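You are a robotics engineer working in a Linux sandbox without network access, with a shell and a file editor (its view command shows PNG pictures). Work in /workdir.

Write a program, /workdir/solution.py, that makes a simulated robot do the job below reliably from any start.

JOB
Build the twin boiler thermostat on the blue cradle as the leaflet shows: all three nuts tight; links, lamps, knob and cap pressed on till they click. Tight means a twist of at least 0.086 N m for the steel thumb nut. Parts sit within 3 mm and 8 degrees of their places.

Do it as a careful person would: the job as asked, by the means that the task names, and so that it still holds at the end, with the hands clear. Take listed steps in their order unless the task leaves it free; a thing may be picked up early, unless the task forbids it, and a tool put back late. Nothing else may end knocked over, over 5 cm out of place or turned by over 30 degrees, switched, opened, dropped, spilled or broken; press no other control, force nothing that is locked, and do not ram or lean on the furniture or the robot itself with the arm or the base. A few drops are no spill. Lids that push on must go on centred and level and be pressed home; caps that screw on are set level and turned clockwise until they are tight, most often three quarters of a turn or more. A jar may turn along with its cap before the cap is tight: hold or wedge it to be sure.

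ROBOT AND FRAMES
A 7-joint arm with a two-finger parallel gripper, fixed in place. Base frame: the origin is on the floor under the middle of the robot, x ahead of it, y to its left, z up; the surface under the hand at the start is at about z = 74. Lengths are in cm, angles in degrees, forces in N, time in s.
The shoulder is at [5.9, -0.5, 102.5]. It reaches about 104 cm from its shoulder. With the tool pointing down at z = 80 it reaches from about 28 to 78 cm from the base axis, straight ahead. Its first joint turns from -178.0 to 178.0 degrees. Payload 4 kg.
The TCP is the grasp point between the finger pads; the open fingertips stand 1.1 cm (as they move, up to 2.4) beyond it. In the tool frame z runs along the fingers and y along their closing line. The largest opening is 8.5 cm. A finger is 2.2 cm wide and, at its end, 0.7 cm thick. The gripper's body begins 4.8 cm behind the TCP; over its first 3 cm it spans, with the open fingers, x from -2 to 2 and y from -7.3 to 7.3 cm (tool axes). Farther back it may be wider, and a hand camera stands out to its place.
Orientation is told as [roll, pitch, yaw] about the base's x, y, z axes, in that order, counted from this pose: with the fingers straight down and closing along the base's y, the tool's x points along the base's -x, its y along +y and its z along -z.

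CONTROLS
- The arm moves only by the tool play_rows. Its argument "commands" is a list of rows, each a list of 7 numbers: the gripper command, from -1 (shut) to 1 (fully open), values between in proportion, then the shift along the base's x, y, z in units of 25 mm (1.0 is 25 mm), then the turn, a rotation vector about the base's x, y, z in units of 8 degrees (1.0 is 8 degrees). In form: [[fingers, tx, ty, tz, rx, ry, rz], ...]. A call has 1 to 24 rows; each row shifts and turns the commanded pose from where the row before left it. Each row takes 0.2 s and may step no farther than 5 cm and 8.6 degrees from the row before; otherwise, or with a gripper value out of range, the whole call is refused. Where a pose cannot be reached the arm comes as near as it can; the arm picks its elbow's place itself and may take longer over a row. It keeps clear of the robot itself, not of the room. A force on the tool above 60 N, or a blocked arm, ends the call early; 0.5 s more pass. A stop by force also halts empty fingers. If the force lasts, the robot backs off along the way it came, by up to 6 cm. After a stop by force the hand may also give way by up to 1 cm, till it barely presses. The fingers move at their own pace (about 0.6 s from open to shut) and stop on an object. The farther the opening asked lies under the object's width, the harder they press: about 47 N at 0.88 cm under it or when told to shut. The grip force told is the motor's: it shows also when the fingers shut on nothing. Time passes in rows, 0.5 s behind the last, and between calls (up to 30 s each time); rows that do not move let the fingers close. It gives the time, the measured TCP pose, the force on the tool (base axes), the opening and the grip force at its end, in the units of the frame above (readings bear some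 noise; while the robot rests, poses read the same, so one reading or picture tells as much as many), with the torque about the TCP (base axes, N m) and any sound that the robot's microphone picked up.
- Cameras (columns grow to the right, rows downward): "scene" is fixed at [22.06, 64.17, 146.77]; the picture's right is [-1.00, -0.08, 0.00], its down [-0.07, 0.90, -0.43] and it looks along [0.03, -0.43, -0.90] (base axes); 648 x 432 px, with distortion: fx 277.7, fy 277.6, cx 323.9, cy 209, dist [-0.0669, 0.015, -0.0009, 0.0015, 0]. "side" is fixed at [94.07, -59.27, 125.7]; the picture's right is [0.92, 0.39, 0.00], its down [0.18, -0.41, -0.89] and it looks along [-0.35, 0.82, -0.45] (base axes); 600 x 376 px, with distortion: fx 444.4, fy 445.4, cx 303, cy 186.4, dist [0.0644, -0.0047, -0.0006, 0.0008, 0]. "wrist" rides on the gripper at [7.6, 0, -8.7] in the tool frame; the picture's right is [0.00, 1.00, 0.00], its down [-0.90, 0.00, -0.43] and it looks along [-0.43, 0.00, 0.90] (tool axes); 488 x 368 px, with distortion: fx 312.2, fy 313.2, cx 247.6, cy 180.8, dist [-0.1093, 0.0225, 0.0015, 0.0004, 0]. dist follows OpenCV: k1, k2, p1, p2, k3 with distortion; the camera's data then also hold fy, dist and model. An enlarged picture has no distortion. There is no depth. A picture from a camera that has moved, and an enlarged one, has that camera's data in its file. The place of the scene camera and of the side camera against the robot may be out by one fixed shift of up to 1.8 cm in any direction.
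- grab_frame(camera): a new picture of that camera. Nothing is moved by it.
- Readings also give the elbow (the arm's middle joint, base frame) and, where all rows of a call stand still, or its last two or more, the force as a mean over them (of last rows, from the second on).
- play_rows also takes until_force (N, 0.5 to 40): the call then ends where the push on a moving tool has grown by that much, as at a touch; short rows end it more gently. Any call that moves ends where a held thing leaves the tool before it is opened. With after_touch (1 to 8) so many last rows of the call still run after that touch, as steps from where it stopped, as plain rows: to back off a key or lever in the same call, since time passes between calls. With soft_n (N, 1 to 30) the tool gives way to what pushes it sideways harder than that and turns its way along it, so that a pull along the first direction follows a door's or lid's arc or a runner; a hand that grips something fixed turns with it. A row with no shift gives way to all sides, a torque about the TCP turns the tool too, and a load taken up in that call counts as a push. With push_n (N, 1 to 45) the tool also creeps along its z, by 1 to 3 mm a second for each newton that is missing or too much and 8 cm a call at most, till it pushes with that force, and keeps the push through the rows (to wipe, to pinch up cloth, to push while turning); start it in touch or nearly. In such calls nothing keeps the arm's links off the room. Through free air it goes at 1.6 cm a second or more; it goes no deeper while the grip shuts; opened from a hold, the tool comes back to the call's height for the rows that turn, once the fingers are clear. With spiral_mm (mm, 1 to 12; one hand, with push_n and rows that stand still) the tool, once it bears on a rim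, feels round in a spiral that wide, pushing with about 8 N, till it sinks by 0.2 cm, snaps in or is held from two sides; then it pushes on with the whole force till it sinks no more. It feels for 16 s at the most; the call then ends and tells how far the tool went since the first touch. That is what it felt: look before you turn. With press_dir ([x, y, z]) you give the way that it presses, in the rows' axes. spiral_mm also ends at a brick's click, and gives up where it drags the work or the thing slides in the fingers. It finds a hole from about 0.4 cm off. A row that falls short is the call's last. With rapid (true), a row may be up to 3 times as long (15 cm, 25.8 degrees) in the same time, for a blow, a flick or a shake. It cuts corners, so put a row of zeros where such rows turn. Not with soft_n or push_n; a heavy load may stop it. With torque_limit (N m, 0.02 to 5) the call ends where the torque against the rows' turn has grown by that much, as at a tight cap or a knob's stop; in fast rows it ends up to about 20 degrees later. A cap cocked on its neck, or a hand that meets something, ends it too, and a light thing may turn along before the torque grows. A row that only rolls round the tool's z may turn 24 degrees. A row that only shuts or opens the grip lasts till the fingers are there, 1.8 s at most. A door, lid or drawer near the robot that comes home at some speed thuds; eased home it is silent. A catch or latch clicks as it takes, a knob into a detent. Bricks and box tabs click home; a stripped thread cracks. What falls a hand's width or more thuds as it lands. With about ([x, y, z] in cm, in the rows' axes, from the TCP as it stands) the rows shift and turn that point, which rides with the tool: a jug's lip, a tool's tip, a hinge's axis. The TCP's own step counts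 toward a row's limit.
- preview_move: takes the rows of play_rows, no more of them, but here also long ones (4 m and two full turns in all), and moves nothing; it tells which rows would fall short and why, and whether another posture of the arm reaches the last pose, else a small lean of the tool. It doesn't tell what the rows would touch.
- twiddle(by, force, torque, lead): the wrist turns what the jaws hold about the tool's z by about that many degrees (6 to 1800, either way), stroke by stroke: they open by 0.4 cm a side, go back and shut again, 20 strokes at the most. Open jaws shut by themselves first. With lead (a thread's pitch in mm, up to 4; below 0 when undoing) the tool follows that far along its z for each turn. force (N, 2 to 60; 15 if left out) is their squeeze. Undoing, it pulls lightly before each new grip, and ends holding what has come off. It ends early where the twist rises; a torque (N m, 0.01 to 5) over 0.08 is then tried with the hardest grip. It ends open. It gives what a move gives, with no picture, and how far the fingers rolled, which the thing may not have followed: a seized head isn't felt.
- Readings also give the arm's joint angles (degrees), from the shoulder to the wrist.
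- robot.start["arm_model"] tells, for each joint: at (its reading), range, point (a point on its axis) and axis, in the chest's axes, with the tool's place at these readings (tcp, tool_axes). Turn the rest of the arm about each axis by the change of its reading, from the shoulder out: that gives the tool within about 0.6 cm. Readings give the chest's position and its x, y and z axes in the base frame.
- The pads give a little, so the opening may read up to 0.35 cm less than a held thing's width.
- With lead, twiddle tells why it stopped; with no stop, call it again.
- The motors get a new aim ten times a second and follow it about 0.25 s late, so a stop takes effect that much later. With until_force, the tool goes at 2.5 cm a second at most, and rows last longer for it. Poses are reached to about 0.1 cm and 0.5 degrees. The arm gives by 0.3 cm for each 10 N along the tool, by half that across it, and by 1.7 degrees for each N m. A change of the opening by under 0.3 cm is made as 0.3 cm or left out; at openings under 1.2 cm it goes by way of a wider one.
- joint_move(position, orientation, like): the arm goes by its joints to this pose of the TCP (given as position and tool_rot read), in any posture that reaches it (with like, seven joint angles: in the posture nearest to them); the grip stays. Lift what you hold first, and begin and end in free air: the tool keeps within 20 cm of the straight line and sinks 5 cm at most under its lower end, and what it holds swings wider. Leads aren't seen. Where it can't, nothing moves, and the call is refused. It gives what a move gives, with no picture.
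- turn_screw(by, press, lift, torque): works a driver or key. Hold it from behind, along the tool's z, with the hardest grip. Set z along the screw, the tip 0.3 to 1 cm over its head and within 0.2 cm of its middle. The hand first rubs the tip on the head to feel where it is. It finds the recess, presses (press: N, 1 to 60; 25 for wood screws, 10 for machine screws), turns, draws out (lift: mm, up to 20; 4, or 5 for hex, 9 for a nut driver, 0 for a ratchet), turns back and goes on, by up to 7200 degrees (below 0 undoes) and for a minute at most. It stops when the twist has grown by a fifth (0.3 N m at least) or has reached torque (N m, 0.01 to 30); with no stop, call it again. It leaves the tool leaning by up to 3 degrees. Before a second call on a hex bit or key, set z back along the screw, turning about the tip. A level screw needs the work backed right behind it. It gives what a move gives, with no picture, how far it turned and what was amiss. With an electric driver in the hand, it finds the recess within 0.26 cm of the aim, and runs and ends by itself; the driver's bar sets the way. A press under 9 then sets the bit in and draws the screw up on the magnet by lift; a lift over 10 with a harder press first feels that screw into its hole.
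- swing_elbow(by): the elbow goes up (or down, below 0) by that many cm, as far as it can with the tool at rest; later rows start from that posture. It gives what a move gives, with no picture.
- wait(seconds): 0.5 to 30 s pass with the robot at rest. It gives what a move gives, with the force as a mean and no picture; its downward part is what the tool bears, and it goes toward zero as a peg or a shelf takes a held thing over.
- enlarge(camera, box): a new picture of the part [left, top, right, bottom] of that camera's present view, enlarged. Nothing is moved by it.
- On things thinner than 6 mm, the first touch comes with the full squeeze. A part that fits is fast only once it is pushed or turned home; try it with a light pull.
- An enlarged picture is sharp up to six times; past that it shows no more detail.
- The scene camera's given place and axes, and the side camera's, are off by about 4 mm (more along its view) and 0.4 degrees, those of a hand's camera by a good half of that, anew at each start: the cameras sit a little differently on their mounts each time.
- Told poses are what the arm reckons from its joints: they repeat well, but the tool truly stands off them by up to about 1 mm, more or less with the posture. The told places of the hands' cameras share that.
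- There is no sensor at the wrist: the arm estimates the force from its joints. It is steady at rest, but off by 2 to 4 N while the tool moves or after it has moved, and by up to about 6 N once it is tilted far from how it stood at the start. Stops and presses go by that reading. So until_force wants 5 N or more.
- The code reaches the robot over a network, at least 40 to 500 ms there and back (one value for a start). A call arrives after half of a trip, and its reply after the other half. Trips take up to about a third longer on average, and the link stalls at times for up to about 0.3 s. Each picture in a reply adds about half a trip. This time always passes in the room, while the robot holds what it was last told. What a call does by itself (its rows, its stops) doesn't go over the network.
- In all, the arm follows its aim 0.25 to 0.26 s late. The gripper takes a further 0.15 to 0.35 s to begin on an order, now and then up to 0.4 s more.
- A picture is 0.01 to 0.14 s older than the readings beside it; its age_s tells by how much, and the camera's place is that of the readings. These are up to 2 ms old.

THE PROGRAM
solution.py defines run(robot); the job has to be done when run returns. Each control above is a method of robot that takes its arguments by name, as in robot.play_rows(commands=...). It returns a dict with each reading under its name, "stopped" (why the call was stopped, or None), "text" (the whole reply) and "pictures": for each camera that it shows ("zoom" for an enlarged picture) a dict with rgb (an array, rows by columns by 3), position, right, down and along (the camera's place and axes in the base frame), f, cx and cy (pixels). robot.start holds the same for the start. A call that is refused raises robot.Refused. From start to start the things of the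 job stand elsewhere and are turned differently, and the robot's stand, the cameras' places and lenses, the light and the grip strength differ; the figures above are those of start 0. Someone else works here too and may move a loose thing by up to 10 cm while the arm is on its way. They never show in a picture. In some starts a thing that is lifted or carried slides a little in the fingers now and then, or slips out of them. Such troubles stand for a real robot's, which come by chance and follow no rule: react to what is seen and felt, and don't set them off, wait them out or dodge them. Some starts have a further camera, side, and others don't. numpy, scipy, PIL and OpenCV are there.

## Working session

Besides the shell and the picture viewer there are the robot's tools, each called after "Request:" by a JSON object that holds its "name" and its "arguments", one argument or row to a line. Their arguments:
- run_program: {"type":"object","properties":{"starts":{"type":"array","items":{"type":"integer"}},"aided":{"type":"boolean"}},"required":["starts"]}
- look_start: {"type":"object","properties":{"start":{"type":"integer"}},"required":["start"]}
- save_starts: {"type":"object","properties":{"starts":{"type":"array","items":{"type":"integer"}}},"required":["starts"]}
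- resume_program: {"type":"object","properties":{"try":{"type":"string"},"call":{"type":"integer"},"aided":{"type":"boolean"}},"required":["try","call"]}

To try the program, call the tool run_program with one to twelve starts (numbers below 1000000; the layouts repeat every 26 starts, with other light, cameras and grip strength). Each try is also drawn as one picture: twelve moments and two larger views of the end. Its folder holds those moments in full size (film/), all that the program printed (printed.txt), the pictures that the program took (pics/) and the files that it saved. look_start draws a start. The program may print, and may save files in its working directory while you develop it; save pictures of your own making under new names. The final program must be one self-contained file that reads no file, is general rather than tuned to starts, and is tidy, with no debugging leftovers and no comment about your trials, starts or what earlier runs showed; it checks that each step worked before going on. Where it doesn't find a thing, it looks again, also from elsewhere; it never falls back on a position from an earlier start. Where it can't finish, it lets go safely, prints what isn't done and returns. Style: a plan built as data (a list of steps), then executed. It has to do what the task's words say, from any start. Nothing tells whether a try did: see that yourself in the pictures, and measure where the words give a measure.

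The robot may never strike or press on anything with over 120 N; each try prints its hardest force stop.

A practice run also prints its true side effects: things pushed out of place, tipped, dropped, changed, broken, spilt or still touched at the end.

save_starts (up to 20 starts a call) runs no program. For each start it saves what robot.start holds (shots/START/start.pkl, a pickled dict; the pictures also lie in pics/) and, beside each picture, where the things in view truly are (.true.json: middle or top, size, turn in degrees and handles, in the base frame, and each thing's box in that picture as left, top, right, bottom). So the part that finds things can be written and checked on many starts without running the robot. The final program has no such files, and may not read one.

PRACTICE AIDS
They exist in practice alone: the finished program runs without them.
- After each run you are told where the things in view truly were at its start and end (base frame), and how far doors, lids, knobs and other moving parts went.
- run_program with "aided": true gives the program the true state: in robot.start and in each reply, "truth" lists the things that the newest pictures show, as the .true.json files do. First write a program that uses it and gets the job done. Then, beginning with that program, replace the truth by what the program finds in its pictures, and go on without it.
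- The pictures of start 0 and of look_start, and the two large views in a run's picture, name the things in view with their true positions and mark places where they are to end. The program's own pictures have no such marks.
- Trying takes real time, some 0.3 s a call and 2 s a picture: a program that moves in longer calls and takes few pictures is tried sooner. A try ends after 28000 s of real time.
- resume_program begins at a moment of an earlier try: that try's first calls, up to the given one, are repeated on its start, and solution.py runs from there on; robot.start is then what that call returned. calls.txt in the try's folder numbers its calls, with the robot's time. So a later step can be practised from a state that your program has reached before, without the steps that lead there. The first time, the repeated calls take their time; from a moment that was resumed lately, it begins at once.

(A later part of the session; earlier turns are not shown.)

```bash
cd /workdir && cat src/c2_finding.py src/d_arm.py
```

```text
# ---------------------------------------------------------------------------------------------
# Finding things in a set of pictures
# ---------------------------------------------------------------------------------------------
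FOUND = 0.33
BENCH_SIDE = 42
LYING = ("control", "limiter", "sleeve")


def silhouette(sight, solids, T):
    mask = np.zeros(sight.size[::-1], np.uint8)
    for solid in solids:
        points = apply(T, solid.points)
        if sight.depth(points).min() > 0.5:
            cv2.fillConvexPoly(mask, cv2.convexHull(sight.project(points).round().astype(np.int32)), 1)
    return mask


def grown(mask, pixels):
    return cv2.dilate(mask, np.ones((2 * pixels + 1,) * 2, np.uint8)) > 0


def fringe(sight, thing):
    """By how many pixels a thing's outline may be off."""
    return int(np.clip(0.12 * sight.f / max(sight.depth(thing.middle), 5), 2, 8))


def strike_off(sight, thing):
    """Marks the pixels that a thing accounts for."""
    for colour in {solid.colour for solid in thing.shape.solids}:
        mask = silhouette(sight, [s for s in thing.shape.solids if s.colour == colour], thing.pose)
        if mask.any():
            mask = grown(mask, fringe(sight, thing))
            sight.unexplained[mask & (sight.likeness(colour) > 0.3) if thing.kind.decks else mask] = 0


@functools.lru_cache(maxsize=None)
def plan_view(name, k):
    """A resting thing from above, about the middle of its main colour: pose, points, colours and a ring round it."""
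    shape, T = SHAPES[name], rests(name)[k].pose
    points, normals, colours = shape.skin
    eye = np.array([3.0, -8.0, 45.0])
    points = apply(T, points)
    share = (colours[:, None] == colours).mean(1)
    seen = (unit(eye - points) * (normals @ T[:3, :3].T)).sum(1) * share / share.max() > np.arange(len(points)) % 20 / 20
    seen = np.flatnonzero(seen & ~shape.hides(T, points, eye) & (points[:, 2] < 12))[:50]
    points, colours = points[seen], colours[seen]
    main = shape.solids[0].colour if shape.solids[0].colour in colours else colours[0]
    anchor = points[colours == main].mean(0) * [1, 1, 0]
    corners = apply(T, shape.points)
    corners = corners[corners[:, 2] < 12]
    corners = corners[cv2.convexHull(corners[:, :2].astype(np.float32), returnPoints=False).ravel()]
    corners = np.vstack([corners, corners[:1]])
    way = np.r_[0, np.linalg.norm(np.diff(corners[:, :2], axis=0), axis=1).cumsum()]
    ring = np.array([np.interp(np.linspace(0, way[-1], 30, endpoint=False), way, c) for c in corners.T]).T
    ring += unit(np.cross(np.roll(ring, -1, axis=0) - np.roll(ring, 1, axis=0), Z)) * (0.3 + 0.04 * shape.radius)
    return moved(T, -anchor), points - anchor, colours, main, ring[~shape.hides(T, ring, eye)] - anchor


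def spots(sights, colour, z, size, step):
    """Places at height z where the pictures show patches of a colour that are about that size."""
    found = []
    for sight in sights:
        blur = 0.5 * size * sight.f / (sight.eye[2] - z)
        patches = cv2.blur(sight.likeness(colour) * sight.unexplained, (int(3 * blur) + 1,) * 2)
        skip = int(blur / 4) + 1
        found.append(sight.on_level(np.argwhere(patches[::skip, ::skip] > 0.25)[:, ::-1] * skip, z))
    found = np.concatenate(found)
    found = found[np.unique((found[:, :2] / step).round() @ [1, 1e4], return_index=True)[1]]
    return found[np.abs(np.linalg.norm((found - SHOULDER)[:, :2], axis=1) - 65) < 40][:30000]


def hunches(name, sights, things, fallen, near):
    """Rough poses at which the pictures show a thing's colours: a few for each of the likeliest places."""
    shape, kind = SHAPES[name], KINDS[name]
    decks = [(TABLE, None)] + [(t.pose[2, 3] + z, t) for t in things for z in t.kind.decks if kind.pinches]
    poses, scores = [], []
    for k in range(1, len(rests(name))) if fallen else range(1 + (name in LYING)):
        rest, points, colours, main, ring = plan_view(name, k)
        key, step = points[colours == main], max(0.25, shape.radius / 10)
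        layers = [{c: s.evidence(c) for c in {*colours}} for s in sights]
        strange = [s.unexplained * (1 - s.likeness("bench")) for s in sights]

        def score(seeds, yaw):
            inside, outside = (np.float32(seeds)[:, None] + np.float32(apply(turn(Z, yaw), p)) for p in (points, ring))
            total, views = np.zeros(len(seeds)), np.ones(len(seeds))
            for s, layer, odd in zip(sights, layers, strange):
                k = s.shows(seeds, -s.f * shape.radius / 40)
                if k.any():
                    total[k] += sum(s.read(layer[c], inside[k][:, colours == c]).sum(1) for c in layer) / len(points)
                    total[k] -= (0.7 * s.read(layer[main], outside[k]).clip(0) + 0.3 * s.read(odd, outside[k])).mean(1)
                    views[k] += s.read(s.unexplained, inside[k]).mean(1)
            return total / np.sqrt(views)

        seeds = []
        for level, deck in decks:
            found = spots(sights, main, level + key[:, 2].mean(), key[:, :2].std(0).min(), step) * [1, 1, 0] + level * Z
            seeds.append(found if deck is None else found[deck.shape.distance(apply(inv(deck.pose), found)) < 0.2])
        seeds = np.concatenate(seeds)
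        for t in things if kind.pinches else ():
            seeds = seeds[t.shape.distance(apply(inv(t.pose), seeds + 0.15 * Z)) > 0]
        seeds = seeds[inland(seeds, things) > -18] if fallen and things else seeds
        seeds = seeds if near is None else seeds[np.linalg.norm((seeds - near)[:, :2], axis=1) < shape.radius + 1]
        period = 360 if abs(rest[2, 2]) < 0.99 or not kind.pinches else 360 / kind.fold if kind.fold else 1
        yaws = [yaw for yaw in np.arange(0, period, 8 if shape.radius > 8 else 20)
                if len(seeds) and (kind.pinches or abs(wrap(yaw + 90 - BENCH_SIDE)) < 70)]
        if len(seeds) > 400:
            seeds = seeds[np.argsort(-np.maximum.reduce([score(seeds, yaw) for yaw in yaws[::2]]))[:400]]
        for yaw in yaws:
            worth = score(seeds, yaw)
            for i in np.argsort(-worth)[:40]:
                if worth[i] > -0.05:
                    poses.append(moved(turn(Z, yaw) @ rest, seeds[i]))
                    scores.append(worth[i])
    poses = np.array([poses[i] for i in np.argsort(scores)[::-1]]).reshape(-1, 4, 4)
    places = apply(poses, shape.middle[None])[:, 0] / min(shape.radius, 6)
    looks = np.c_[poses[:, :3, 2], poses[:, 2, :2] ** 2, poses[:, :3, 0] * (kind.fold == 1)]
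    chosen = []
    for i, most in zip(spaced(places, 0.9, 4), (7, 2, 2, 1)):
        here = np.linalg.norm(places - places[i], axis=1) < 0.45
        chosen += list(poses[here][spaced(looks[here], 0.7, most)])
    docked = [rack.pose @ shift(x, 0, z) @ turn(Z, yaw) for rack in things if rack.name == "rack"
              for x, z in RACK_HOLES.get(name, ()) for yaw in (range(0, 360 // kind.fold, 45) if kind.fold else [0])]
    return chosen + [T for T in docked if not fallen and any(
        s.read(s.evidence(shape.solids[0].colour), apply(T, shape.skin[0])[None]).clip(0).mean() > 0.02 for s in sights)]


def best_views(shape, T, sights, most=3):
    """The sharpest pictures of a thing, one from each place."""
    points = apply(T, shape.skin[0][:60])[None]
    worth = [s.read(s.open.astype(np.float32), points).mean() ** 2 * s.f / s.depth(points[0]).mean() for s in sights]
    ranked = [sights[i] for i in np.argsort(worth)[::-1] if worth[i] > 0.1 * max(worth)]
    return [ranked[i] for i in spaced(np.array([s.eye for s in ranked]), 1, most)]


def standing_out(thing, sights):
    """Near 1 where a thing covers something new, and has the bench or known things all round it."""
    inside, around = [], []
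    for sight in sights:
        mask = silhouette(sight, thing.shape.solids, thing.pose)
        core, near, far = (grown(mask, k * fringe(sight, thing)) for k in range(3))
        inside.append(sight.unexplained[core & sight.open])
        around.append(np.maximum(sight.likeness("bench"), 1 - sight.unexplained)[far & ~near & sight.open])
    inside, around = np.concatenate(inside), np.concatenate(around)
    return float(np.sqrt(inside.mean() * around.mean())) if len(inside) and len(around) else 0.0


def find(name, sights, things, fallen=False, near=None):
    """The best matches for a kind of thing among what the known things leave unexplained."""
    shape, kind = SHAPES[name], KINDS[name]
    reach, lean = 0.3 + shape.radius / 10, 6 if name in LYING[:2] else 1.0 if kind.pinches else 0.1
    widest = [s for s in sights if not any(o.f < s.f and norm(o.eye - s.eye) < 1 for o in sights)]
    matches = []
    for T in [T for way in {False, fallen} for T in hunches(name, widest, things, way, near)]:
        views = best_views(shape, T, sights)
        leeway = Leeway([reach, reach, 0.15 + lean / 12, lean, lean, 12 if kind.fold or T[2, 2] < 0.9 else 0.01])
        fit = find_pose(shape, T, views, leeway, bodies(things))
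        if fit.quality > 0.2:
            matches.append(fit._replace(quality=fit.quality * standing_out(Thing(name, fit.pose), views)))
    return sorted(matches, key=lambda fit: -fit.quality)
# ---------------------------------------------------------------------------------------------
# The arm
# ---------------------------------------------------------------------------------------------
UPPER_ARM, FOREARM, HAND = 42.08, 31.44, 30.95
SHOULDER = np.array([6.0, 0.0, 102.5])
DOWN = turn(Y, 180)
OPEN = 8.5
STILL = np.zeros(6)


class Trouble(Exception):
    """Something did not go as it should; the step may be tried again."""


def camera_pose(picture):
    axes = np.array([picture["right"], picture["down"], picture["along"]]).T
    return pose(Rotation.from_matrix(axes).as_matrix(), picture["position"])


def tool_pose(reply):
    return pose(Rotation.from_euler("xyz", reply["tool_rot"], degrees=True).as_matrix(), reply["position"]) @ DOWN


def posture(T):
    """The arm's posture, with the elbow straight above, for one tool pose or for many.

    It gives the wrist's distance from the shoulder, the forearm's heading and pitch, and the
    three angles of the wrist.
    """
    x, y, z = np.moveaxis(T[..., :3, 3] - HAND * T[..., :3, 2] - SHOULDER, -1, 0)
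    pan, span = np.arctan2(y, x), np.sqrt(x * x + y * y + z * z)
    bend = np.arccos(np.clip((span ** 2 + FOREARM ** 2 - UPPER_ARM ** 2) / (2 * span * FOREARM), -1, 1))
    pitch = np.arctan2(np.hypot(x, y), z) + bend
    outward = np.cos(pan)[..., None] * T[..., 0, :3] + np.sin(pan)[..., None] * T[..., 1, :3]
    side = np.cos(pan)[..., None] * T[..., 1, :3] - np.sin(pan)[..., None] * T[..., 0, :3]
    under = np.cos(pitch)[..., None] * outward - np.sin(pitch)[..., None] * T[..., 2, :3]
    along = np.sin(pitch)[..., None] * outward + np.cos(pitch)[..., None] * T[..., 2, :3]
    angles = [pan, pitch, np.arctan2(side[..., 2], under[..., 2]), np.arccos(np.clip(along[..., 2], -1, 1)),
              np.arctan2(-along[..., 1], along[..., 0])]
    return span, np.degrees(np.stack(angles, -1))


def orientation(angles):
    pan, pitch, roll, bend, spin = angles
    return (turn(Z, pan) @ turn(Y, pitch) @ turn(Z, roll) @ turn(Y, bend) @ turn(Z, spin + 180))[:3, :3]


def strain(T):
    """Zero for easy postures, rising toward the arm's limits, and infinite beyond them."""
    span, angles = posture(T)
    roll, bend, spin = np.moveaxis(np.abs(angles[..., 2:]), -1, 0)
    nearness = np.stack([(span - 69) / 4.1, (36 - span) / 6, (roll - 60) / 60, (30 - bend) / 20,
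                         (bend - 100) / 12, (spin - 135) / 30]).clip(0)
    return np.where(nearness.max(0) > 1, np.inf, (nearness ** 2).sum(0))


class Arm:
    """Moves the tool along poses, and keeps the last readings."""

    def __init__(self, robot):
        self.robot, self.reply = robot, robot.start
        self.aim, self.opening = self.tool, OPEN

    @property
    def tool(self):
        return tool_pose(self.reply)

    @property
    def width(self):
        return self.reply["width"]

    def call(self, control, **arguments):
        self.reply = getattr(self.robot, control)(**arguments)
        return self.reply

    def play(self, rows, openings=None, **options):
        """Plays rows of (shift, rotation vector), and tells why they were stopped, if they were."""
        fingers = np.clip(2 * np.array(openings or [self.opening] * len(rows)) / OPEN - 1, -1, 1)
        commands = np.c_[fingers, np.array(rows) / [2.5, 2.5, 2.5, 8, 8, 8]].tolist()
        for first in range(0, len(commands), 24):
            if self.call("play_rows", commands=commands[first:first + 24], **options)["stopped"]:
                self.aim = self.tool
                break
        return self.reply["stopped"]

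    def follow(self, poses, stride=3.5, **options):
        rows = []
        for T in poses:
            leg = np.r_[T[:3, 3] - self.aim[:3, 3], turn_between(self.aim, T)]
            count = int(max(norm(leg[:3]) / stride, norm(leg[3:]) / 8)) + 1
            rows += [leg / count] * count
            self.aim = T
        stopped = self.play(rows, **options)
        if not options:
            # The aim follows the readings, but for a share of what friction in the joints explains.
            lack, twist = self.aim[:3, 3] - self.tool[:3, 3], turn_between(self.tool, self.aim)
            self.aim = moved(spun(self.tool, twist * 0.3 / max(norm(twist), 0.45), self.tool[:3, 3]),
                             lack * 0.06 / max(norm(lack), 0.09))
        return stopped

    def grip(self, opening):
        opening = float(np.clip(opening, 0, OPEN))
        if opening != self.opening:
            self.opening = opening
            self.play([STILL] * 2)

    def unwind(self):
        """Brings the elbow back to the top, with the tool staying where it is."""
        pan, _, roll, bend, _ = posture(self.tool)[1]
        yaw = self.reply["tool_rot"][2]
        try:
            self.call("joint_move", position=self.reply["position"], orientation=self.reply["tool_rot"],
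                      like=[pan, 30, 0, 90, roll, bend, wrap(yaw + 180 - pan)])
        except self.robot.Refused:
            pass
        self.aim = self.tool

    def ease_off(self):
        """Rises till the hand hardly bears on anything."""
        for _ in range(3):
            if self.reply["wrist_force"][2] > 5:
                self.play([np.r_[0, 0, 0.028 * self.reply["wrist_force"][2], 0, 0, 0]])
        self.aim = self.tool

    def feel_in(self, width):
        """Feels round for the hole under a held thing and pushes it in; tells if the hole was felt."""
        self.play([STILL] * 3, push_n=12, spiral_mm=10 * width, press_dir=[0, 0, -1])
        guided = "two sides" in self.reply["text"]
        self.ease_off()
        return guided

    def push_home(self, depth, forces, stride=0.2):
        """Pushes down toward that depth with each force in turn, till something is heard to click."""
        floor, home = self.tool[2, 3] - depth, False
        for force in forces:
            goal = moved(self.aim, (floor - self.aim[2, 3] - 0.6 - 0.04 * force) * Z)
            while not home and distance(self.aim, goal) > 0.05:
                leg = moved(self.aim, max(goal[2, 3] - self.aim[2, 3], -23.5 * stride) * Z)
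                stopped = self.follow([leg], stride, until_force=force)
                home = "snap" in self.reply["text"] or "click" in self.reply["text"]
                if stopped:
                    break
            self.ease_off()
        return home

    def spin(self, width, sweep, strokes):
        """Turns a nut clockwise with so light a grip that the pads slip once it is tight."""
        roll = np.r_[0, 0, 0, 0, 0, sweep / 5]
        self.opening = width + 0.7
        self.play(([STILL] + [-roll] * 5 + [STILL] + [roll] * 5) * strokes,
                  ([width - 0.3] * 6 + [self.opening] * 6) * strokes)

    def tighten(self, sweep, torque, pitch):
        """Turns a nut on by a short stroke, and tells if the twist has reached that torque."""
        self.call("twiddle", by=sweep, force=15, torque=torque, lead=10 * pitch)
        self.aim = self.tool
        return "rose to the torque" in self.reply["text"]


class Eye:
    """The camera on the hand."""

    def __init__(self, arm):
        self.arm, self.lens = arm, arm.robot.start["pictures"]["wrist"]
        self.mount = inv(arm.tool) @ camera_pose(self.lens)
        self.error, self.cast = np.eye(4), np.zeros(2)

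    def shoot(self, box=(0, 0, 1, 1)):
        """A picture of a part of the view, given in shares of its width and height."""
        box = np.round(np.tile(self.lens["rgb"].shape[1::-1], 2) * box).astype(int)
        picture = self.arm.robot.enlarge(camera="wrist", box=box.tolist())["pictures"]["zoom"]
        return picture, self.arm.tool, self.arm.width

    def develop(self, shot, hold=None):
        picture, tool, width = shot
        cover = [(hand_shape(round(width, 1), with_wrist=False), tool)]
        cover += [(hold.thing.shape, tool @ inv(hold.grip))] if hold else []
        return Sight(picture, camera_pose(picture) @ self.error, cover, self.cast)

    def calibrate(self, shots):
        self.error = camera_error([(picture, tool) for picture, tool, _ in shots[:4]])
        self.cast = colour_cast(np.concatenate([picture["rgb"] for picture, _, _ in shots]))

    def look_at(self, shape, T, hold=None, margin=1.0):
        """An enlarged picture of a shape."""
        seen = apply(inv(self.arm.tool @ self.mount @ self.error) @ T, shape.points)
        flat = seen[:, :2] / seen[:, 2:].clip(2)
        flat = flat / (1 + 0.1 * (flat ** 2).sum(1, keepdims=True).clip(0, 1))
        size = np.array(self.lens["rgb"].shape[1::-1])
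        shares = ((self.lens["f"] * flat + [self.lens["cx"], self.lens["cy"]]) / size).clip(0, 1)
        half = np.clip((np.ptp(shares, axis=0) / 2 + margin * self.lens["f"] / seen[:, 2].mean() / size).max(), 0.12, 0.5)
        centre = ((shares.min(0) + shares.max(0)) / 2).clip(half, 1 - half)
        return self.develop(self.shoot(np.r_[centre - half, centre + half]), hold)

    def viewpoint(self, bearing, radius, height, lean):
        """The tool pose that has the camera there, leaning outward from straight down."""
        R = turn(Z, bearing + 180) @ turn(Y, angle(self.mount[:3, 2], Z) + lean) @ DOWN
        camera = apply(turn(Z, bearing), [radius, 0, 0]) + [*SHOULDER[:2], height]
        return moved(R, camera - apply(R, self.mount[:3, 3]))
```

```bash
cd /workdir && cat src/e_planning.py src/f_plan.py
```

```text
# ---------------------------------------------------------------------------------------------
# Choosing grips, places to regrip, and routes
# ---------------------------------------------------------------------------------------------
SPARE = 1.0          # how much wider than a thing the fingers open round it
REGRIP = 6.0         # the cost of putting a thing down to take it anew
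Grips = namedtuple("Grips", "poses widths costs")


@functools.lru_cache(maxsize=None)
def swept_hand(width):
    """The room that the hand takes as it shuts on that width."""
    reach = shift(z=fingertip(width) - fingertip(width + SPARE))
    return Shape([s.placed(reach) for s in fingers(width + SPARE) + pads(width + SPARE)] + pads(width) + WRIST)


@functools.lru_cache(maxsize=None)
def feelers(shape):
    """A few points of the hand that stand for all of it in a quick test, the foremost first."""
    points = np.vstack([shape.points, shape.wire[shape.wire[:, 2] > -2]])
    points = points[np.argsort(-points[:, 2] - 0.7 * np.abs(points[:, 0]), kind="stable")]
    return points[spaced(points * np.where(points[:, 2:] > -2, 1, 0.4), 0.6, 110)].astype(np.float32)


def blocked(hand, poses, obstacles, room):
    """For many tool poses, a quick test of whether the hand runs into something."""
    hit = np.zeros(len(poses), bool)
    for shape, T in obstacles:
        reach = shape.radius + 7 + 2 * (apply(T, shape.points)[:, 2].max() - TABLE)
        near = ~hit & (np.linalg.norm(poses[:, :3, 3] - apply(T, shape.middle), axis=1) < reach)
        if not near.any():
            continue
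        points = apply((inv(T) @ poses[near]).astype(np.float32), feelers(hand))
        close = ((points > shape.low - room) & (points < shape.high + room)).all(-1)
        if close.any():
            close[close] = shape.distance(points[close]) < room
            hit[near] = close.any(1)
    return hit


def bites(face, tool, centre):
    """Places of the pad's tip (across, along) on a face, each with the cost of its hold."""
    axes = [np.linspace(a, b, int((b - a) / 0.12) + 1) for a, b in face]
    x, _, z = ((np.array(list(itertools.product(*axes))) - face.mean(1)) @ tool).T
    weight = ((centre - face.mean(1)) @ tool)[[0, 2]]
    for across in (0, -0.6, 0.6, -2, 2, -4, 4, -8, 8):
        band = np.abs(x - across) < 1.1
        for along in z[band].min() + np.array([0.4, 0.6, 0.8, 1.0, 1.3, 1.7, 2.2, 2.8, 3.4]) if band.any() else ():
            out_x, out_z = np.abs(x - across) - 0.61, z - along + 0.49
            depth = 0.49 - np.hypot(out_x.clip(0), out_z.clip(0)) - np.maximum(out_x, out_z).clip(None, 0)
            if depth.max() > 0.3 and along < z[band].max() + 0.9:
                touch = np.c_[x, z][depth > 0]
                spread = 0.15 + norm(touch.std(0))
                yield across, along, (0.4 / depth.max() + 0.3 / spread + 0.25 * norm(touch.mean(0) - weight) / spread
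                                      + abs(touch[:, 0].mean() - across))


@functools.lru_cache(maxsize=None)
def grips(name):
    """All ways to hold a thing, as tool poses in its frame; its twins give the rest."""
    found = []
    for axis, width, face in KINDS[name].pinches:
        closing, poses, costs = Y if axis is None else axis, [], []
        for tilt in range(-180, 180, 15):
            along = apply(turn(closing, tilt), -Z)
            tool = np.c_[np.cross(closing, along), closing, along]
            for across, depth, cost in bites(face, tool, mass_centre(name)):
                poses.append(pose(tool, face.mean(1) + tool @ [across, 0, depth - fingertip(width)]))
                costs.append(cost)
        for spin in range(0, 360 // len(twins(name)), 15 if axis is None else 180):
            middle = shift(*face.mean(1))
            turned = middle @ turn(Z, spin) @ inv(middle) @ np.array(poses)
            free = ~blocked(hand_shape(width + 0.3), shift(z=TABLE) @ turned, [(SHAPES[name], shift(z=TABLE))], 0.03)
            found.append((turned[free], np.full(free.sum(), width), np.array(costs)[free]))
    return Grips(*map(np.concatenate, zip(*found)))


def efforts(name, held, at, obstacles, lean=None):
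    """The cost, by twin and grip, of holding a thing at a pose; a seat allows the tool a given lean."""
    tools = (at @ twins(name))[:, None] @ held.poses
    tilt = np.degrees(np.arccos(np.clip(-tools[..., 2, 2], -1, 1)))
    cost = np.where(tilt < (lean or 76), (tilt / (lean / 2 if lean else 50)) ** 2, np.inf)
    for width in set(held.widths):
        hand, live = swept_hand(width), np.isfinite(cost) & (held.widths == width)
        poses = tools[live]
        extra = 2 * strain(poses)
        extra[(poses[:, 2, :3] @ hand.points.T).min(1, initial=9) + poses[:, 2, 3] < TABLE + 0.1] = np.inf
        free = np.isfinite(extra)
        extra[free] += np.where(blocked(hand, poses[free], obstacles, 0.08), np.inf, 0)
        cost[live] += extra
    return cost


def room(shape, T, obstacles, far=1.0):
    """The least room round a shape at a pose."""
    far = min(far, lowest(shape, T) - TABLE)
    for obstacle in obstacles:
        far = gap((shape, T), obstacle, far) if far > 0 else far
    return far


def crowding(tool, width, obstacles, stroke):
    """The exact cost of what stands near the hand, as it comes along its axis and leaves upward."""
    least = 0.4
    for T in (tool, tool @ shift(z=-1.5), tool @ shift(z=-4), moved(tool, 1.5 * Z), moved(tool, stroke * Z)):
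        least = room(swept_hand(width), T, obstacles, least)
        if least < 0.08 or not np.isfinite(strain(T)):
            return np.inf
    return 3 * (0.4 - least)


def holders(thing, things):
    """The things in whose holes a thing stands, or on whose pins."""
    return [t for t in things if t is not thing and (t.built_in or t.name == "rack") and thing.pose[2, 2] > 0.9
            and gap((thing.shape, thing.pose), (t.shape, t.pose)) < -0.15]


def depth_in(thing, things):
    """How far a thing must rise to be free of its holders."""
    return max([0] + [t.pose[2, 3] + t.shape.high[2] - lowest(thing.shape, thing.pose) for t in holders(thing, things)])


def way_out(thing, things, tool=None, width=None):
    """The shifts that lift a thing to where nothing is over it, or None if it is shut in."""
    if holders(thing, things):
        return [(depth_in(thing, things) + 1.5) * thing.pose[:3, 2]]
    movers = [(thing.shape, thing.pose)] + ([] if tool is None else [(hand_shape(width), tool)])
    pairs = [(shape, T, other, min(gap((shape, T), other), 0.15) - 0.1) for shape, T in movers
             for other in bodies(things, [thing]) if gap((shape, moved(T, 3 * Z)), other, 6) < 6]
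    for far, bearing in [(0, 0)] + list(itertools.product((1, 2, 3.5), range(0, 360, 45))):
        aside = apply(turn(Z, bearing), [far, 0, 0.5])
        if all(gap((shape, moved(T, by)), other) > least for shape, T, other, least in pairs
               for by in [aside / 2] + [aside + rise * Z for rise in (0, 0.5, 1, 2, 3, 4, 5, 6)]):
            return [0.5 * Z, aside, aside + Z]
    return None


class Place(namedtuple("Place", "spot stroke lean holder sweep drop toll", defaults=[None, None, 0, 0.0, 0.0])):
    """Where to put a thing: on the bench or on a holder.

    The stroke is how far above its spot the thing starts to meet what is there, and it may fall
    by the drop. The tool may lean by so much, and must be free to turn the thing by the sweep.
    """

    @property
    def pose(self):
        return self.holder.pose @ self.spot if self.holder else self.spot


def stations(thing, things):
    """Free places on the bench and in the rack where a thing can be let go."""
    name, shape, others = thing.name, thing.shape, bodies(things, [thing])

    def toll(T):
        return sum(2.0 * same_side_up(name, T, before) + 4.0 * (distance(T, before) < 3 and angle(T[:3, 2], before[:3, 2]) < 20)
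                   for before in thing.put_down)

    grid = np.array([(x, y, TABLE + 0.15) for x in range(-20, 90, 2) for y in range(-30, 90, 2)], float)
    grid = grid[inland(grid, things) > 0]
    free = np.min([s.distance(apply(inv(T), grid)) for s, T in others] + [inland(grid, things) + 2], axis=0)
    worth = np.minimum(free, shape.radius + 6) - 0.12 * np.abs(np.linalg.norm((grid - SHOULDER)[:, :2], axis=1) - 56)
    grid = grid[np.argsort(-worth)]
    places = []
    for (x, y, _), rest in itertools.product(grid[spaced(grid, 5, 6 if shape.radius > 8 else 2)], rests(name)):
        period = 360 // len(twins(name)) if abs(rest.pose[2, 2]) > 0.99 else 360
        for yaw in range(0, period, 15 if shape.radius > 8 else 30):
            T = turn(Z, yaw) @ rest.pose
            T = moved(T, [x, y, TABLE] - apply(T, shape.middle) * [1, 1, 0])
            if (min(gap((shape, T), other, 1.5) for other in others) > 1.2
                    and inland(apply(T, shape.points[::4]), things).min() > -2):
                places.append(Place(T, 0.0, drop=min(0.02 * rest.steadiness, 0.5), toll=1 + 15 / rest.steadiness + toll(T)))
    for rack in (t for t in things if t.name == "rack"):
        for x, z in RACK_HOLES.get(name, ()):
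            for yaw in range(0, 360 // len(twins(name)), 90):
                spot = shift(x, 0, z) @ turn(Z, yaw)
                if room(shape, rack.pose @ shift(z=0.5) @ spot, bodies(things, [thing, rack])) > 0.3:
                    places.append(Place(spot, rack.shape.high[2] - lowest(shape, spot), holder=rack, drop=0.3, toll=toll(rack.pose @ spot)))
    return places


class Prospects:
    """Where a thing can go next on its way to a seat, and what each grip is worth for that."""

    def __init__(self, thing, things, seat, detours):
        self.thing, self.obstacles, self.grips = thing, bodies(things, [thing]), grips(thing.name)
        self.places = [seat] * bool(seat) + detours
        self.costs = np.array([self.efforts(place, place.drop, place is seat or place.holder) for place in self.places])
        self.costs = self.costs.reshape(-1, len(self.grips.costs))
        self.onward = tolls = np.array([place.toll for place in self.places])
        if seat and detours:
            taking = np.array([self.efforts(place, 0.0, True) for place in detours]) + self.grips.costs
            self.onward = np.r_[0, np.full(len(detours), np.inf)]
            for _ in range(4):
                self.onward[1:] = REGRIP + tolls[1:] + (taking + self.worth()).min(1)

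    def efforts(self, place, drop, crowded):
        obstacles = self.obstacles if crowded else []
        return efforts(self.thing.name, self.grips, shift(z=drop) @ place.pose, obstacles, place.lean).min(0)

    def worth(self):
        return (self.costs + self.onward[:, None]).min(0, initial=np.inf)

    def best_place(self, grip, width, hints=None, drop=0.0):
        """The cheapest place for the thing held like this, as (cost, place, the thing's pose there).

        The thing may be let go higher than its place allows by the drop.
        """
        name, held = self.thing.name, Grips(grip[None], np.array([width]), None)
        hints = self.onward if hints is None else hints + self.onward
        best, tries = (np.inf, None, None), 0
        for k in np.argsort(hints):
            place = self.places[k]
            if hints[k] >= best[0] or tries > 12:
                break
            above = shift(z=place.drop + drop)
            costs = efforts(name, held, above @ place.pose, [], place.lean and place.lean + 10)[:, 0] + self.onward[k]
            for twin in np.argsort(costs):
                if costs[twin] < best[0]:
                    T, tries = place.pose @ twins(name)[twin], tries + 0.25
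                    tools = [above @ T @ turn(Z, -a) @ grip for a in range(0, place.sweep + 1, 50)]
                    cost = costs[twin] + max(crowding(tool, width, self.obstacles, place.stroke + 1.5) + strain(tool)
                                             for tool in tools)
                    best = min(best, (cost, place, T), key=lambda option: option[0])
        return best

    def best_grip(self, stroke, shunned=()):
        """The cheapest way to take the thing, as (cost, grip, width)."""
        thing, held = self.thing, self.grips
        now = efforts(thing.name, held, thing.pose, self.obstacles) + held.costs
        hopes = now + self.worth()
        best, verdicts, checks = (np.inf, None, None), {}, 0
        for twin, g in zip(*np.unravel_index(np.argsort(hopes, axis=None)[:6000], hopes.shape)):
            if hopes[twin, g] >= best[0] - 0.2 or checks > (150 if np.isfinite(best[0]) else 1500):
                break
            grip, width = twins(thing.name)[twin] @ held.poses[g], held.widths[g]
            if verdicts.get(g) == np.inf or any(norm(turn_between(thing.pose @ grip, T)) < 12 for T in shunned):
                continue
            cost, checks = now[twin, g] + crowding(thing.pose @ grip, width, self.obstacles, stroke), checks + 1
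            if cost < best[0] and g not in verdicts:
                fits = gap((hand_shape(width + 0.3), grip), (thing.shape, np.eye(4))) > 0.03
                verdicts[g] = self.best_place(grip, width, self.costs[:, g])[0] if fits else np.inf
            if cost < best[0]:
                best = min(best, (cost + verdicts[g], grip, width), key=lambda option: option[0])
        return best


def wrist_path(poses):
    """Tool poses, a row apart, that take the wrist and its joints evenly through the given poses."""
    def coordinates(T):
        x, y, z = T[:3, 3] - HAND * T[:3, 2] - SHOULDER
        return np.r_[np.hypot(x, y), z, posture(T)[1]]

    path = []
    for A, B in zip(poses, poses[1:]):
        a, b = coordinates(A), coordinates(B)
        count = int(max(norm(A[:3, 3] - B[:3, 3]) / 3, np.abs(a - b).max() / 7)) + 1
        for radius, z, *angles in np.linspace(a, b, count + 1)[1:-1]:
            R = orientation(angles)
            path.append(pose(R, SHOULDER + apply(turn(Z, angles[0]), [radius, 0, z]) + HAND * R[:, 2]))
        path.append(B)
    return path


def raised(T, height):
    """The tool pose with its TCP at least that high, drawn in as far as the arm's reach asks."""
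    T = moved(T, max(height - T[2, 3], 0) * Z)
    wrist = T[:3, 3] - HAND * T[:3, 2] - SHOULDER
    beyond = norm(wrist[:2]) - np.sqrt(max(72 ** 2 - wrist[2] ** 2, 30 ** 2))
    return moved(T, -max(beyond, 0) * unit(wrist * [1, 1, 0]))


def route(start, goal, movers, obstacles):
    """A clear way for the tool, as low as may be. Movers are (shape, pose on the tool) pairs."""
    def margin(T, far):
        return min(room(shape, T @ on_tool, obstacles, far) for shape, on_tool in movers)

    def drawn_in(T, by):
        return moved(T, -by * unit((T[:3, 3] - SHOULDER) * [1, 1, 0]))

    ends = [(T, margin(T, 2.0)) for T in (start, goal)]
    for inward, height in itertools.product((0, 6, 14), TABLE + np.array([0, 12, 15, 18, 21, 24, 28, 33])):
        high = [raised(T, height) for T in (start, goal)]
        path = wrist_path([start, high[0], *(drawn_in(T, inward) for T in high if inward), high[1], goal])
        needs = [min([2.0] + [m - 0.1 + 0.15 * norm(T[:2, 3] - end[:2, 3]) for end, m in ends]) for T in path]
        if all(margin(T, 2.0) >= need for T, need in zip(path, needs)):
            return path
    raise Trouble("there is no clear way for the hand")


# ---------------------------------------------------------------------------------------------
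# The leaflet's steps. A seat is a part's pose on its holder; the stroke is how far above the
# seat the two begin to meet.
# ---------------------------------------------------------------------------------------------
Step = namedtuple("Step", "label part holder seat stroke finish")
PLAN = [
    Step("back plate", "plate", "cradle", shift(0, 0, 6.2), 0.7, "set"),
    Step("left sleeve", "sleeve", "back plate", shift(-2.9, 0, -4.228), 5.2, "set"),
    Step("right sleeve", "sleeve", "back plate", shift(2.9, 0, -4.228), 5.2, "set"),
    Step("left gland", "gland", "back plate", shift(-9.235, 0, 0.972) @ turn(Z, 180), 1.45, "set"),
    Step("right gland", "gland", "back plate", shift(9.235, 0, 0.972), 1.45, "set"),
    Step("left terminal block", "terminal", "back plate", shift(-7.54, 0, 0.972), 0.55, "set"),
    Step("right terminal block", "terminal", "back plate", shift(7.54, 0, 0.972), 0.55, "set"),
    Step("left link", "link", "left terminal block", shift(0, 0, 1.8), 0.8, "press"),
    Step("right link", "link", "right terminal block", shift(0, 0, 1.8), 0.8, "press"),
    Step("control thermostat", "control", "back plate", shift(-2.9, 0, 1.852), 4.95, "set"),
    Step("safety limiter", "limiter", "back plate", shift(2.9, 0, 1.852), 4.95, "set"),
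    Step("clamp bar", "bar", "back plate", shift(0, 0, 4.452), 3.45, "set"),
    Step("middle nut", "nut", "back plate", shift(0, 0, 5.242), 0.87, "screw"),
    Step("hood", "hood", "back plate", shift(0, 0, 0.972), 6.95, "set"),
    Step("left nut", "nut", "hood", shift(-5.71, 0, 5.6), 0.83, "screw"),
    Step("right nut", "nut", "hood", shift(5.71, 0, 5.6), 0.83, "screw"),
    Step("green lamp", "green lamp", "hood", shift(-8.2, 0, 5.6), 1.07, "press"),
    Step("red lamp", "red lamp", "hood", shift(8.2, 0, 5.6), 1.07, "press"),
    Step("knob", "knob", "hood", shift(-2.9, 0, 5.7), 1.25, "press"),
    Step("reset cap", "cap", "hood", shift(2.9, 0, 5.7), 1.15, "press"),
]
LEAN = {"set": 50, "press": 20, "screw": 5}
```

```bash
cd /workdir && cat src/g_senses.py src/h_handling.py
```

```text
# ---------------------------------------------------------------------------------------------
# Keeping track of the bench
# ---------------------------------------------------------------------------------------------
SURVEY = [(8, 55, -10), (42, 55, -10), (76, 55, -10), (80, 72, 5), (55, 72, 5), (28, 72, 5), (2, 72, 5)]
TILES = [(0, 0, 1, 1), (0, 0.03, 0.575, 0.6), (0.425, 0.03, 1, 0.6)]
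Hold = namedtuple("Hold", "thing grip width")


class Lookout:
    """Knows where the things are, moves the hand clear of them, and looks for those that are lost."""

    def __init__(self, robot):
        self.arm = Arm(robot)
        self.eye = Eye(self.arm)
        self.things, self.hold, self.lost, self.mirages = [], None, None, []

    def others(self, *things):
        return bodies(self.things, things + (self.hold[:1] if self.hold else ()))

    def loose(self, name=None):
        return [t for t in self.things if t.kind.pinches and not t.built_in and name in (None, t.name)]

    def lose(self, thing, near):
        self.things.remove(thing)
        self.hold, self.lost = None, near

    def check_hold(self):
        if self.hold and self.arm.width < self.hold.width - 0.42:
            thing = self.hold.thing
            self.lose(thing, self.arm.tool[:3, 3])
            raise Trouble(f"the {thing.name} slipped out of the fingers")

    def travel(self, goal):
        arm = self.arm
        if distance(arm.aim, goal) < 0.3 and norm(turn_between(arm.aim, goal)) < 1:
            return
        movers = [(hand_shape(round(max(arm.opening, arm.width), 1)), np.eye(4))]
        movers += [(self.hold.thing.shape, inv(self.hold.grip))] if self.hold else []
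        stopped = arm.follow(route(arm.aim, goal, movers, self.others()))
        self.check_hold()
        if stopped or distance(arm.tool, goal) > 1 or norm(turn_between(arm.tool, goal)) > 3:
            arm.follow([raised(arm.aim, TABLE + 28)])
            arm.unwind()
            self.check_hold()
            raise Trouble(f"the arm did not arrive ({stopped or 'out of reach'})")

    def look_down(self, point, height):
        """Takes the camera that far above a point, or as near to there as the arm reaches."""
        x, y, _ = point - SHOULDER
        lean = float(np.clip(1.5 * (np.hypot(x, y) - 68), 0, 30))
        radius = max(np.hypot(x, y) - 2 - height * np.tan(np.radians(lean)), 45)
        self.travel(self.eye.viewpoint(heading([x, y]), radius, point[2] + height, lean))
        self.arm.grip(OPEN)

    def survey(self, aside=0):
        """Looks over the whole bench, from viewpoints that far aside of the usual ones, and takes stock."""
        shots = []
        for bearing, radius, lean in SURVEY:
            self.travel(self.eye.viewpoint(bearing + aside, radius, TABLE + 44, lean))
            self.arm.grip(OPEN)
            shots += [self.eye.shoot(box) for box in TILES]
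        if not self.things:
            self.eye.calibrate(shots[::len(TILES)])
        self.take_stock([self.eye.develop(shot) for shot in shots])

    def look_round(self):
        """Takes stock near where something was lost."""
        self.look_down(np.r_[self.lost[:2], TABLE], 38)
        self.lost = None
        self.take_stock([self.eye.develop(self.eye.shoot(box)) for box in TILES])

    def take_stock(self, sights):
        """Drops the things that aren't where they were, and adds the missing ones that show."""
        for thing in self.loose():
            views = best_views(thing.shape, thing.pose, sights)
            fit = fit_pose(thing.shape, thing.pose, views, Leeway([0.15] * 3 + [0.5] * 3), self.others(thing))
            if fit.shown > 0.6 and fit.quality < FOUND + 0.1:
                self.things.remove(thing)
        for thing, sight in itertools.product(self.things, sights):
            strike_off(sight, thing)
        for fallen, (name, kind) in itertools.product([False] * (not self.things) + [True], KINDS.items()):
            for _ in range(kind.count - sum(t.name == name for t in self.things)):
                matches = [Thing(name, fit.pose) for fit in find(name, sights, self.things, fallen) if fit.quality > FOUND]
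                matches = [t for t in matches if not any(m.name == name and norm(m.middle - t.middle) < 2 for m in self.mirages)]
                if not matches:
                    break
                thing = matches[0]
                self.place_model(thing, thing.pose, next((t.pose for t in self.things if t.name == "tray"), thing.pose))
                thing.examined = not fallen and thing.pose[2, 2] > 0.9
                self.things.append(thing)
                for sight in sights:
                    strike_off(sight, thing)

    def place_model(self, thing, T, model):
        """Takes over a measured pose, laid level if it nearly is, and turned like the model."""
        level = levelled(thing.name, T, [t for t in self.things if t is not thing])
        thing.pose = like(thing.name, T if level is None else level, model)
        return level is not None

    def relocate(self, thing):
        """Measures a loose thing anew from where the hand is, and tells if it is there."""
        sight, others = self.eye.look_at(thing.shape, thing.pose, margin=1.5), self.others(thing)
        lean = 1.0 if levelled(thing.name, thing.pose, self.things) is not None else 4.0
        fit = find_pose(thing.shape, thing.pose, [sight], Leeway([0.35, 0.35, 0.2, lean, lean, 5]), others)
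        if fit.quality < 0.45 or fit.support < 0.4:
            return False
        if self.place_model(thing, fit.pose, thing.pose):
            flat = fit_pose(thing.shape, thing.pose, [sight], Leeway([0.3, 0.3, 0.03, 0.02, 0.02, 3]), others)
            thing.pose = like(thing.name, flat.pose, thing.pose)
        return True

    def examine(self, thing):
        """Looks at a loose thing from above, to tell which way it lies."""
        self.look_down(thing.middle, 24 + 0.5 * thing.shape.radius)
        sight, rest = self.eye.look_at(thing.shape, thing.pose, margin=3), [t for t in self.things if t is not thing]
        for other in rest:
            strike_off(sight, other)
        matches = find(thing.name, [sight], rest, True, thing.middle)
        if not matches or matches[0].quality < FOUND:
            self.mirages.append(thing)
            self.lose(thing, thing.middle)
            raise Trouble(f"the {thing.name} is not where it was")
        self.place_model(thing, matches[0].pose, thing.pose)
        thing.examined = True

    def measure_hold(self):
        """Measures how the thing lies in the fingers: as it was taken, slid along them, or swung round."""
        thing, grip, width = self.hold
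        tool, others = self.arm.tool, self.others()
        T, axes = tool @ inv(grip), tool[:3, :3]
        sideways = 0.03 + 0.4 * max(abs(tool[2, 0]), abs((thing.pose @ grip)[2, 0]))
        sight, slide = self.eye.look_at(thing.shape, T, margin=1.5), Leeway([sideways, 0.05, 0.5, 1, 8, 2], axes)
        fit = fit_pose(thing.shape, T, [sight], Leeway([0.05, 0.05, 0.07, 0.5, 1, 1], axes), others)
        for swings in ([0], range(-60, 61, 20)):
            for swung in (spun(T, a * axes[:, 1], apply(tool, (fingertip(width) - 0.5) * Z)) for a in swings):
                slid = find_pose(thing.shape, swung, [sight], slide, others)
                fit = slid if slid.support > fit.support + 0.08 else fit
            if fit.support > 0.5:
                break
        self.hold = Hold(thing, inv(fit.pose) @ tool, width)

    def measure_holder(self, holder, lookouts):
        """Measures what a thing is to go on, from postures like the one in which it will be put there."""
        group = [t for t in self.things if t.built_in] if holder.built_in else [holder]
        main = next(t for name in ("hood", "plate", "cradle", holder.name) for t in group if t.name == name)
        stages = [(main, group, [0.2, 0.2, 0.02, 0.05, 0.05, 0.5]), (holder, [holder], [0.05, 0.05, 0.02, 0.2, 0.2, 1])]
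        stages, views = stages[:1 + (holder is not main)], []
        for tool in lookouts:
            self.travel(tool)
            views.append([self.eye.look_at(body.shape, body.pose, self.hold) for body, _, _ in stages])
        for (body, moving, leeway), sights in zip(stages, zip(*views)):
            fit = (find_pose if body is main else fit_pose)(body.shape, body.pose, sights, Leeway(leeway), self.others(body))
            if body is main and fit.support < 0.35:
                raise Trouble(f"the {body.name} does not show where it should")
            change = fit.pose @ inv(body.pose)
            for thing in moving:
                thing.pose = change @ thing.pose

    def inspect(self, thing, rise=0.0):
        """Checks that a thing that was let go sits in its place, or at most that much higher; tells by how much."""
        seat, others = thing.pose, self.others(thing)
        sight, halfway = self.eye.look_at(thing.shape, seat), moved(seat, rise / 2 * Z)
        fit = find_pose(thing.shape, halfway, [sight], Leeway([0.08, 0.08, 0.04 + rise / 2, 1, 1, 2]), others)
        off = apply(fit.pose, thing.shape.middle) - thing.middle
        if fit.support < 0.45 or norm(off[:2]) > 0.28 or off[2] > rise + 0.25 or angle(fit.pose[:3, 2], Z) > 6:
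            thing.examined = False
            if not self.relocate(thing):
                self.lose(thing, thing.middle)
            raise Trouble(f"the {thing.name} does not sit in its place")
        return off[2]


# ---------------------------------------------------------------------------------------------
# Taking things and putting them down
# ---------------------------------------------------------------------------------------------
DROP = 0.25          # how far above its place a thing may be let go


class Handler(Lookout):
    """Brings loose things to a seat or out of the way."""

    def choose_grip(self, thing, seat, things):
        """The grip and its width with which to take a thing from among these things, if there is one."""
        if way_out(thing, things) is None:
            return None, None
        choice, rise = (np.inf,), depth_in(thing, things) + 1.5
        if seat:
            choice = Prospects(thing, things, seat, []).best_grip(rise, thing.shunned)
        if choice[0] > REGRIP + 3:
            choice = Prospects(thing, things, seat, stations(thing, things)).best_grip(rise, thing.shunned)
        return choice[1:]

    def make_room(self, thing, seat):
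        """Does something about a thing that cannot be taken as it lies."""
        if thing.shunned:
            thing.shunned = []
            return
        neighbours = [(gap((thing.shape, thing.pose), (t.shape, t.pose), 6), t) for t in self.loose() if t is not thing]
        neighbours = [t for space, t in sorted(neighbours, key=lambda pair: pair[0]) if space < 6]
        for gone in [[t] for t in neighbours] + [neighbours] * (len(neighbours) > 1):
            if self.choose_grip(thing, seat, [t for t in self.things if t not in gone])[0] is not None:
                for other in gone:
                    if self.choose_grip(other, None, self.things)[0] is not None:
                        self.carry(other, None)
                        return
        self.rake(thing)

    def rake(self, thing):
        raise Trouble(f"the {thing.name} cannot be taken where it lies")

    def line_up(self, thing, seat):
        """Brings the open fingers over a thing, and gives the grip and its width."""
        for attempt in range(7):
            if not thing.examined:
                self.examine(thing)
            grip, width = self.choose_grip(thing, seat, self.things)
            if grip is None:
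                self.make_room(thing, seat)
                continue
            planned, self.arm.opening = thing.pose @ grip, width + SPARE
            self.travel(planned @ shift(z=-5))
            if not self.relocate(thing):
                thing.examined, thing.shunned = False, thing.shunned + [planned] * attempt
            elif (distance(thing.pose @ grip, planned) < 1.0
                  and np.isfinite(crowding(thing.pose @ grip, width, self.others(thing), 1.5))):
                return grip, width
        raise Trouble(f"no way is found to take the {thing.name}")

    def take(self, thing, seat):
        """Takes hold of a thing in a way that suits the seat, and lifts it."""
        arm, (grip, width) = self.arm, self.line_up(thing, seat)
        tool = thing.pose @ grip
        arm.follow([tool @ shift(z=-2.5)])
        met = arm.follow([tool], stride=0.5, until_force=9)
        if not met:
            arm.grip(width - 0.9)
        if met or abs(arm.width - width + 0.05) > 0.3:
            arm.grip(width + SPARE)
            self.back_off()
            thing.examined, thing.shunned = False, thing.shunned + [tool]
            raise Trouble(f"the fingers did not close on the {thing.name} as they should")
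        self.hold = Hold(thing, grip @ shift(*(inv(tool) @ arm.tool)[:3, 3] * [1, 0, 1]), width)
        thing.shunned = []
        arm.follow([moved(tool, by) for by in way_out(thing, self.things, tool, width) or [1.5 * Z]], stride=1.0)
        self.check_hold()

    def choose_place(self, seat):
        """The place to which the held thing goes next, and its pose there: at worst, back where it was."""
        thing, grip, width = self.hold
        if seat:
            cost, place, T = Prospects(thing, self.things, seat, []).best_place(grip, width, drop=DROP)
            if cost < REGRIP + 3:
                return place, T
        for goal in [seat] * bool(seat) + [None]:
            _, place, T = Prospects(thing, self.things, goal, stations(thing, self.things)).best_place(grip, width, drop=DROP)
            if place:
                return place, T
        return Place(thing.pose, depth_in(thing, self.things)), thing.pose

    def bring(self, seat):
        """Carries the held thing over the seat, or over a place on the way to it, and lines it up."""
        thing = self.hold.thing
        for _ in range(3):
            place, T = self.choose_place(seat)
            hover, twin = moved(T, (place.stroke + 1.5) * Z) @ self.hold.grip, inv(place.pose) @ T
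            if place.holder:
                aside = [moved(hover, 8 * s * T[:3, 1] + Z) for s in BOTH]
                self.measure_holder(place.holder, aside if thing.shape.radius > 8 else [hover])
            self.travel(hover)
            self.measure_hold()
            T = place.pose @ twin
            if np.isfinite(crowding(moved(T, (place.drop + DROP) * Z) @ self.hold.grip, self.hold.width, self.others(), place.stroke)):
                break
        for height, stride in ((1.2, 1.0), (0.35, 0.5)):
            self.arm.follow([moved(T, (place.stroke + height) * Z) @ self.hold.grip], stride)
            self.check_hold()
        return place, T

    def height_over(self, T):
        return (self.arm.tool @ inv(self.hold.grip))[2, 3] - T[2, 3]

    def lower(self, T, stroke):
        """Lowers the held thing till it touches, and tells how far above the pose T it has stopped."""
        arm = self.arm
        for height, stride in [(stroke - 0.7, 0.15), (0.3, 0.5)] * bool(stroke > 2) + [(-0.6, 0.15)]:
            if self.height_over(T) > height + 0.1:
                if arm.follow([moved(arm.aim, (height - self.height_over(T)) * Z)], stride, until_force=7):
                    break
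        self.check_hold()
        return self.height_over(T)

    def insert(self, T, stroke, proud):
        """Lowers the held thing to about that far above the pose T, feeling its way in if it catches."""
        left = self.lower(T, stroke)
        for _ in range(3):
            if left < proud:
                return
            guided = self.arm.feel_in(0.2)
            before, left = left, self.lower(T, stroke)
            if guided and left < proud + 0.15:
                return
            if left > before - 0.1:
                break
        self.arm.follow([moved(self.arm.aim, (stroke + 1.5 - left) * Z)], stride=1.0)
        raise Trouble(f"the {self.hold.thing.name} stops {left:.1f} cm above its place")

    def let_go(self, T):
        thing, _, width = self.hold
        self.arm.grip(width + 0.7)
        thing.pose, self.hold = T, None

    def back_off(self):
        self.arm.follow([self.arm.tool @ shift(z=-5)], stride=1.5)

    def carry(self, thing, seat):
        """Takes a thing over its seat, by way of other places if it has to be taken anew; with no seat, aside."""
        for _ in range(4):
            if not self.hold:
                self.take(thing, seat)
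            place, T = self.bring(seat)
            if place is seat:
                return T
            self.insert(T, place.stroke, 0.6 if place.holder else 2.0)
            self.let_go(T)
            self.back_off()
            thing.put_down.append(T)
            if seat is None:
                return T
        raise Trouble(f"the {thing.name} could not be turned the right way")
```

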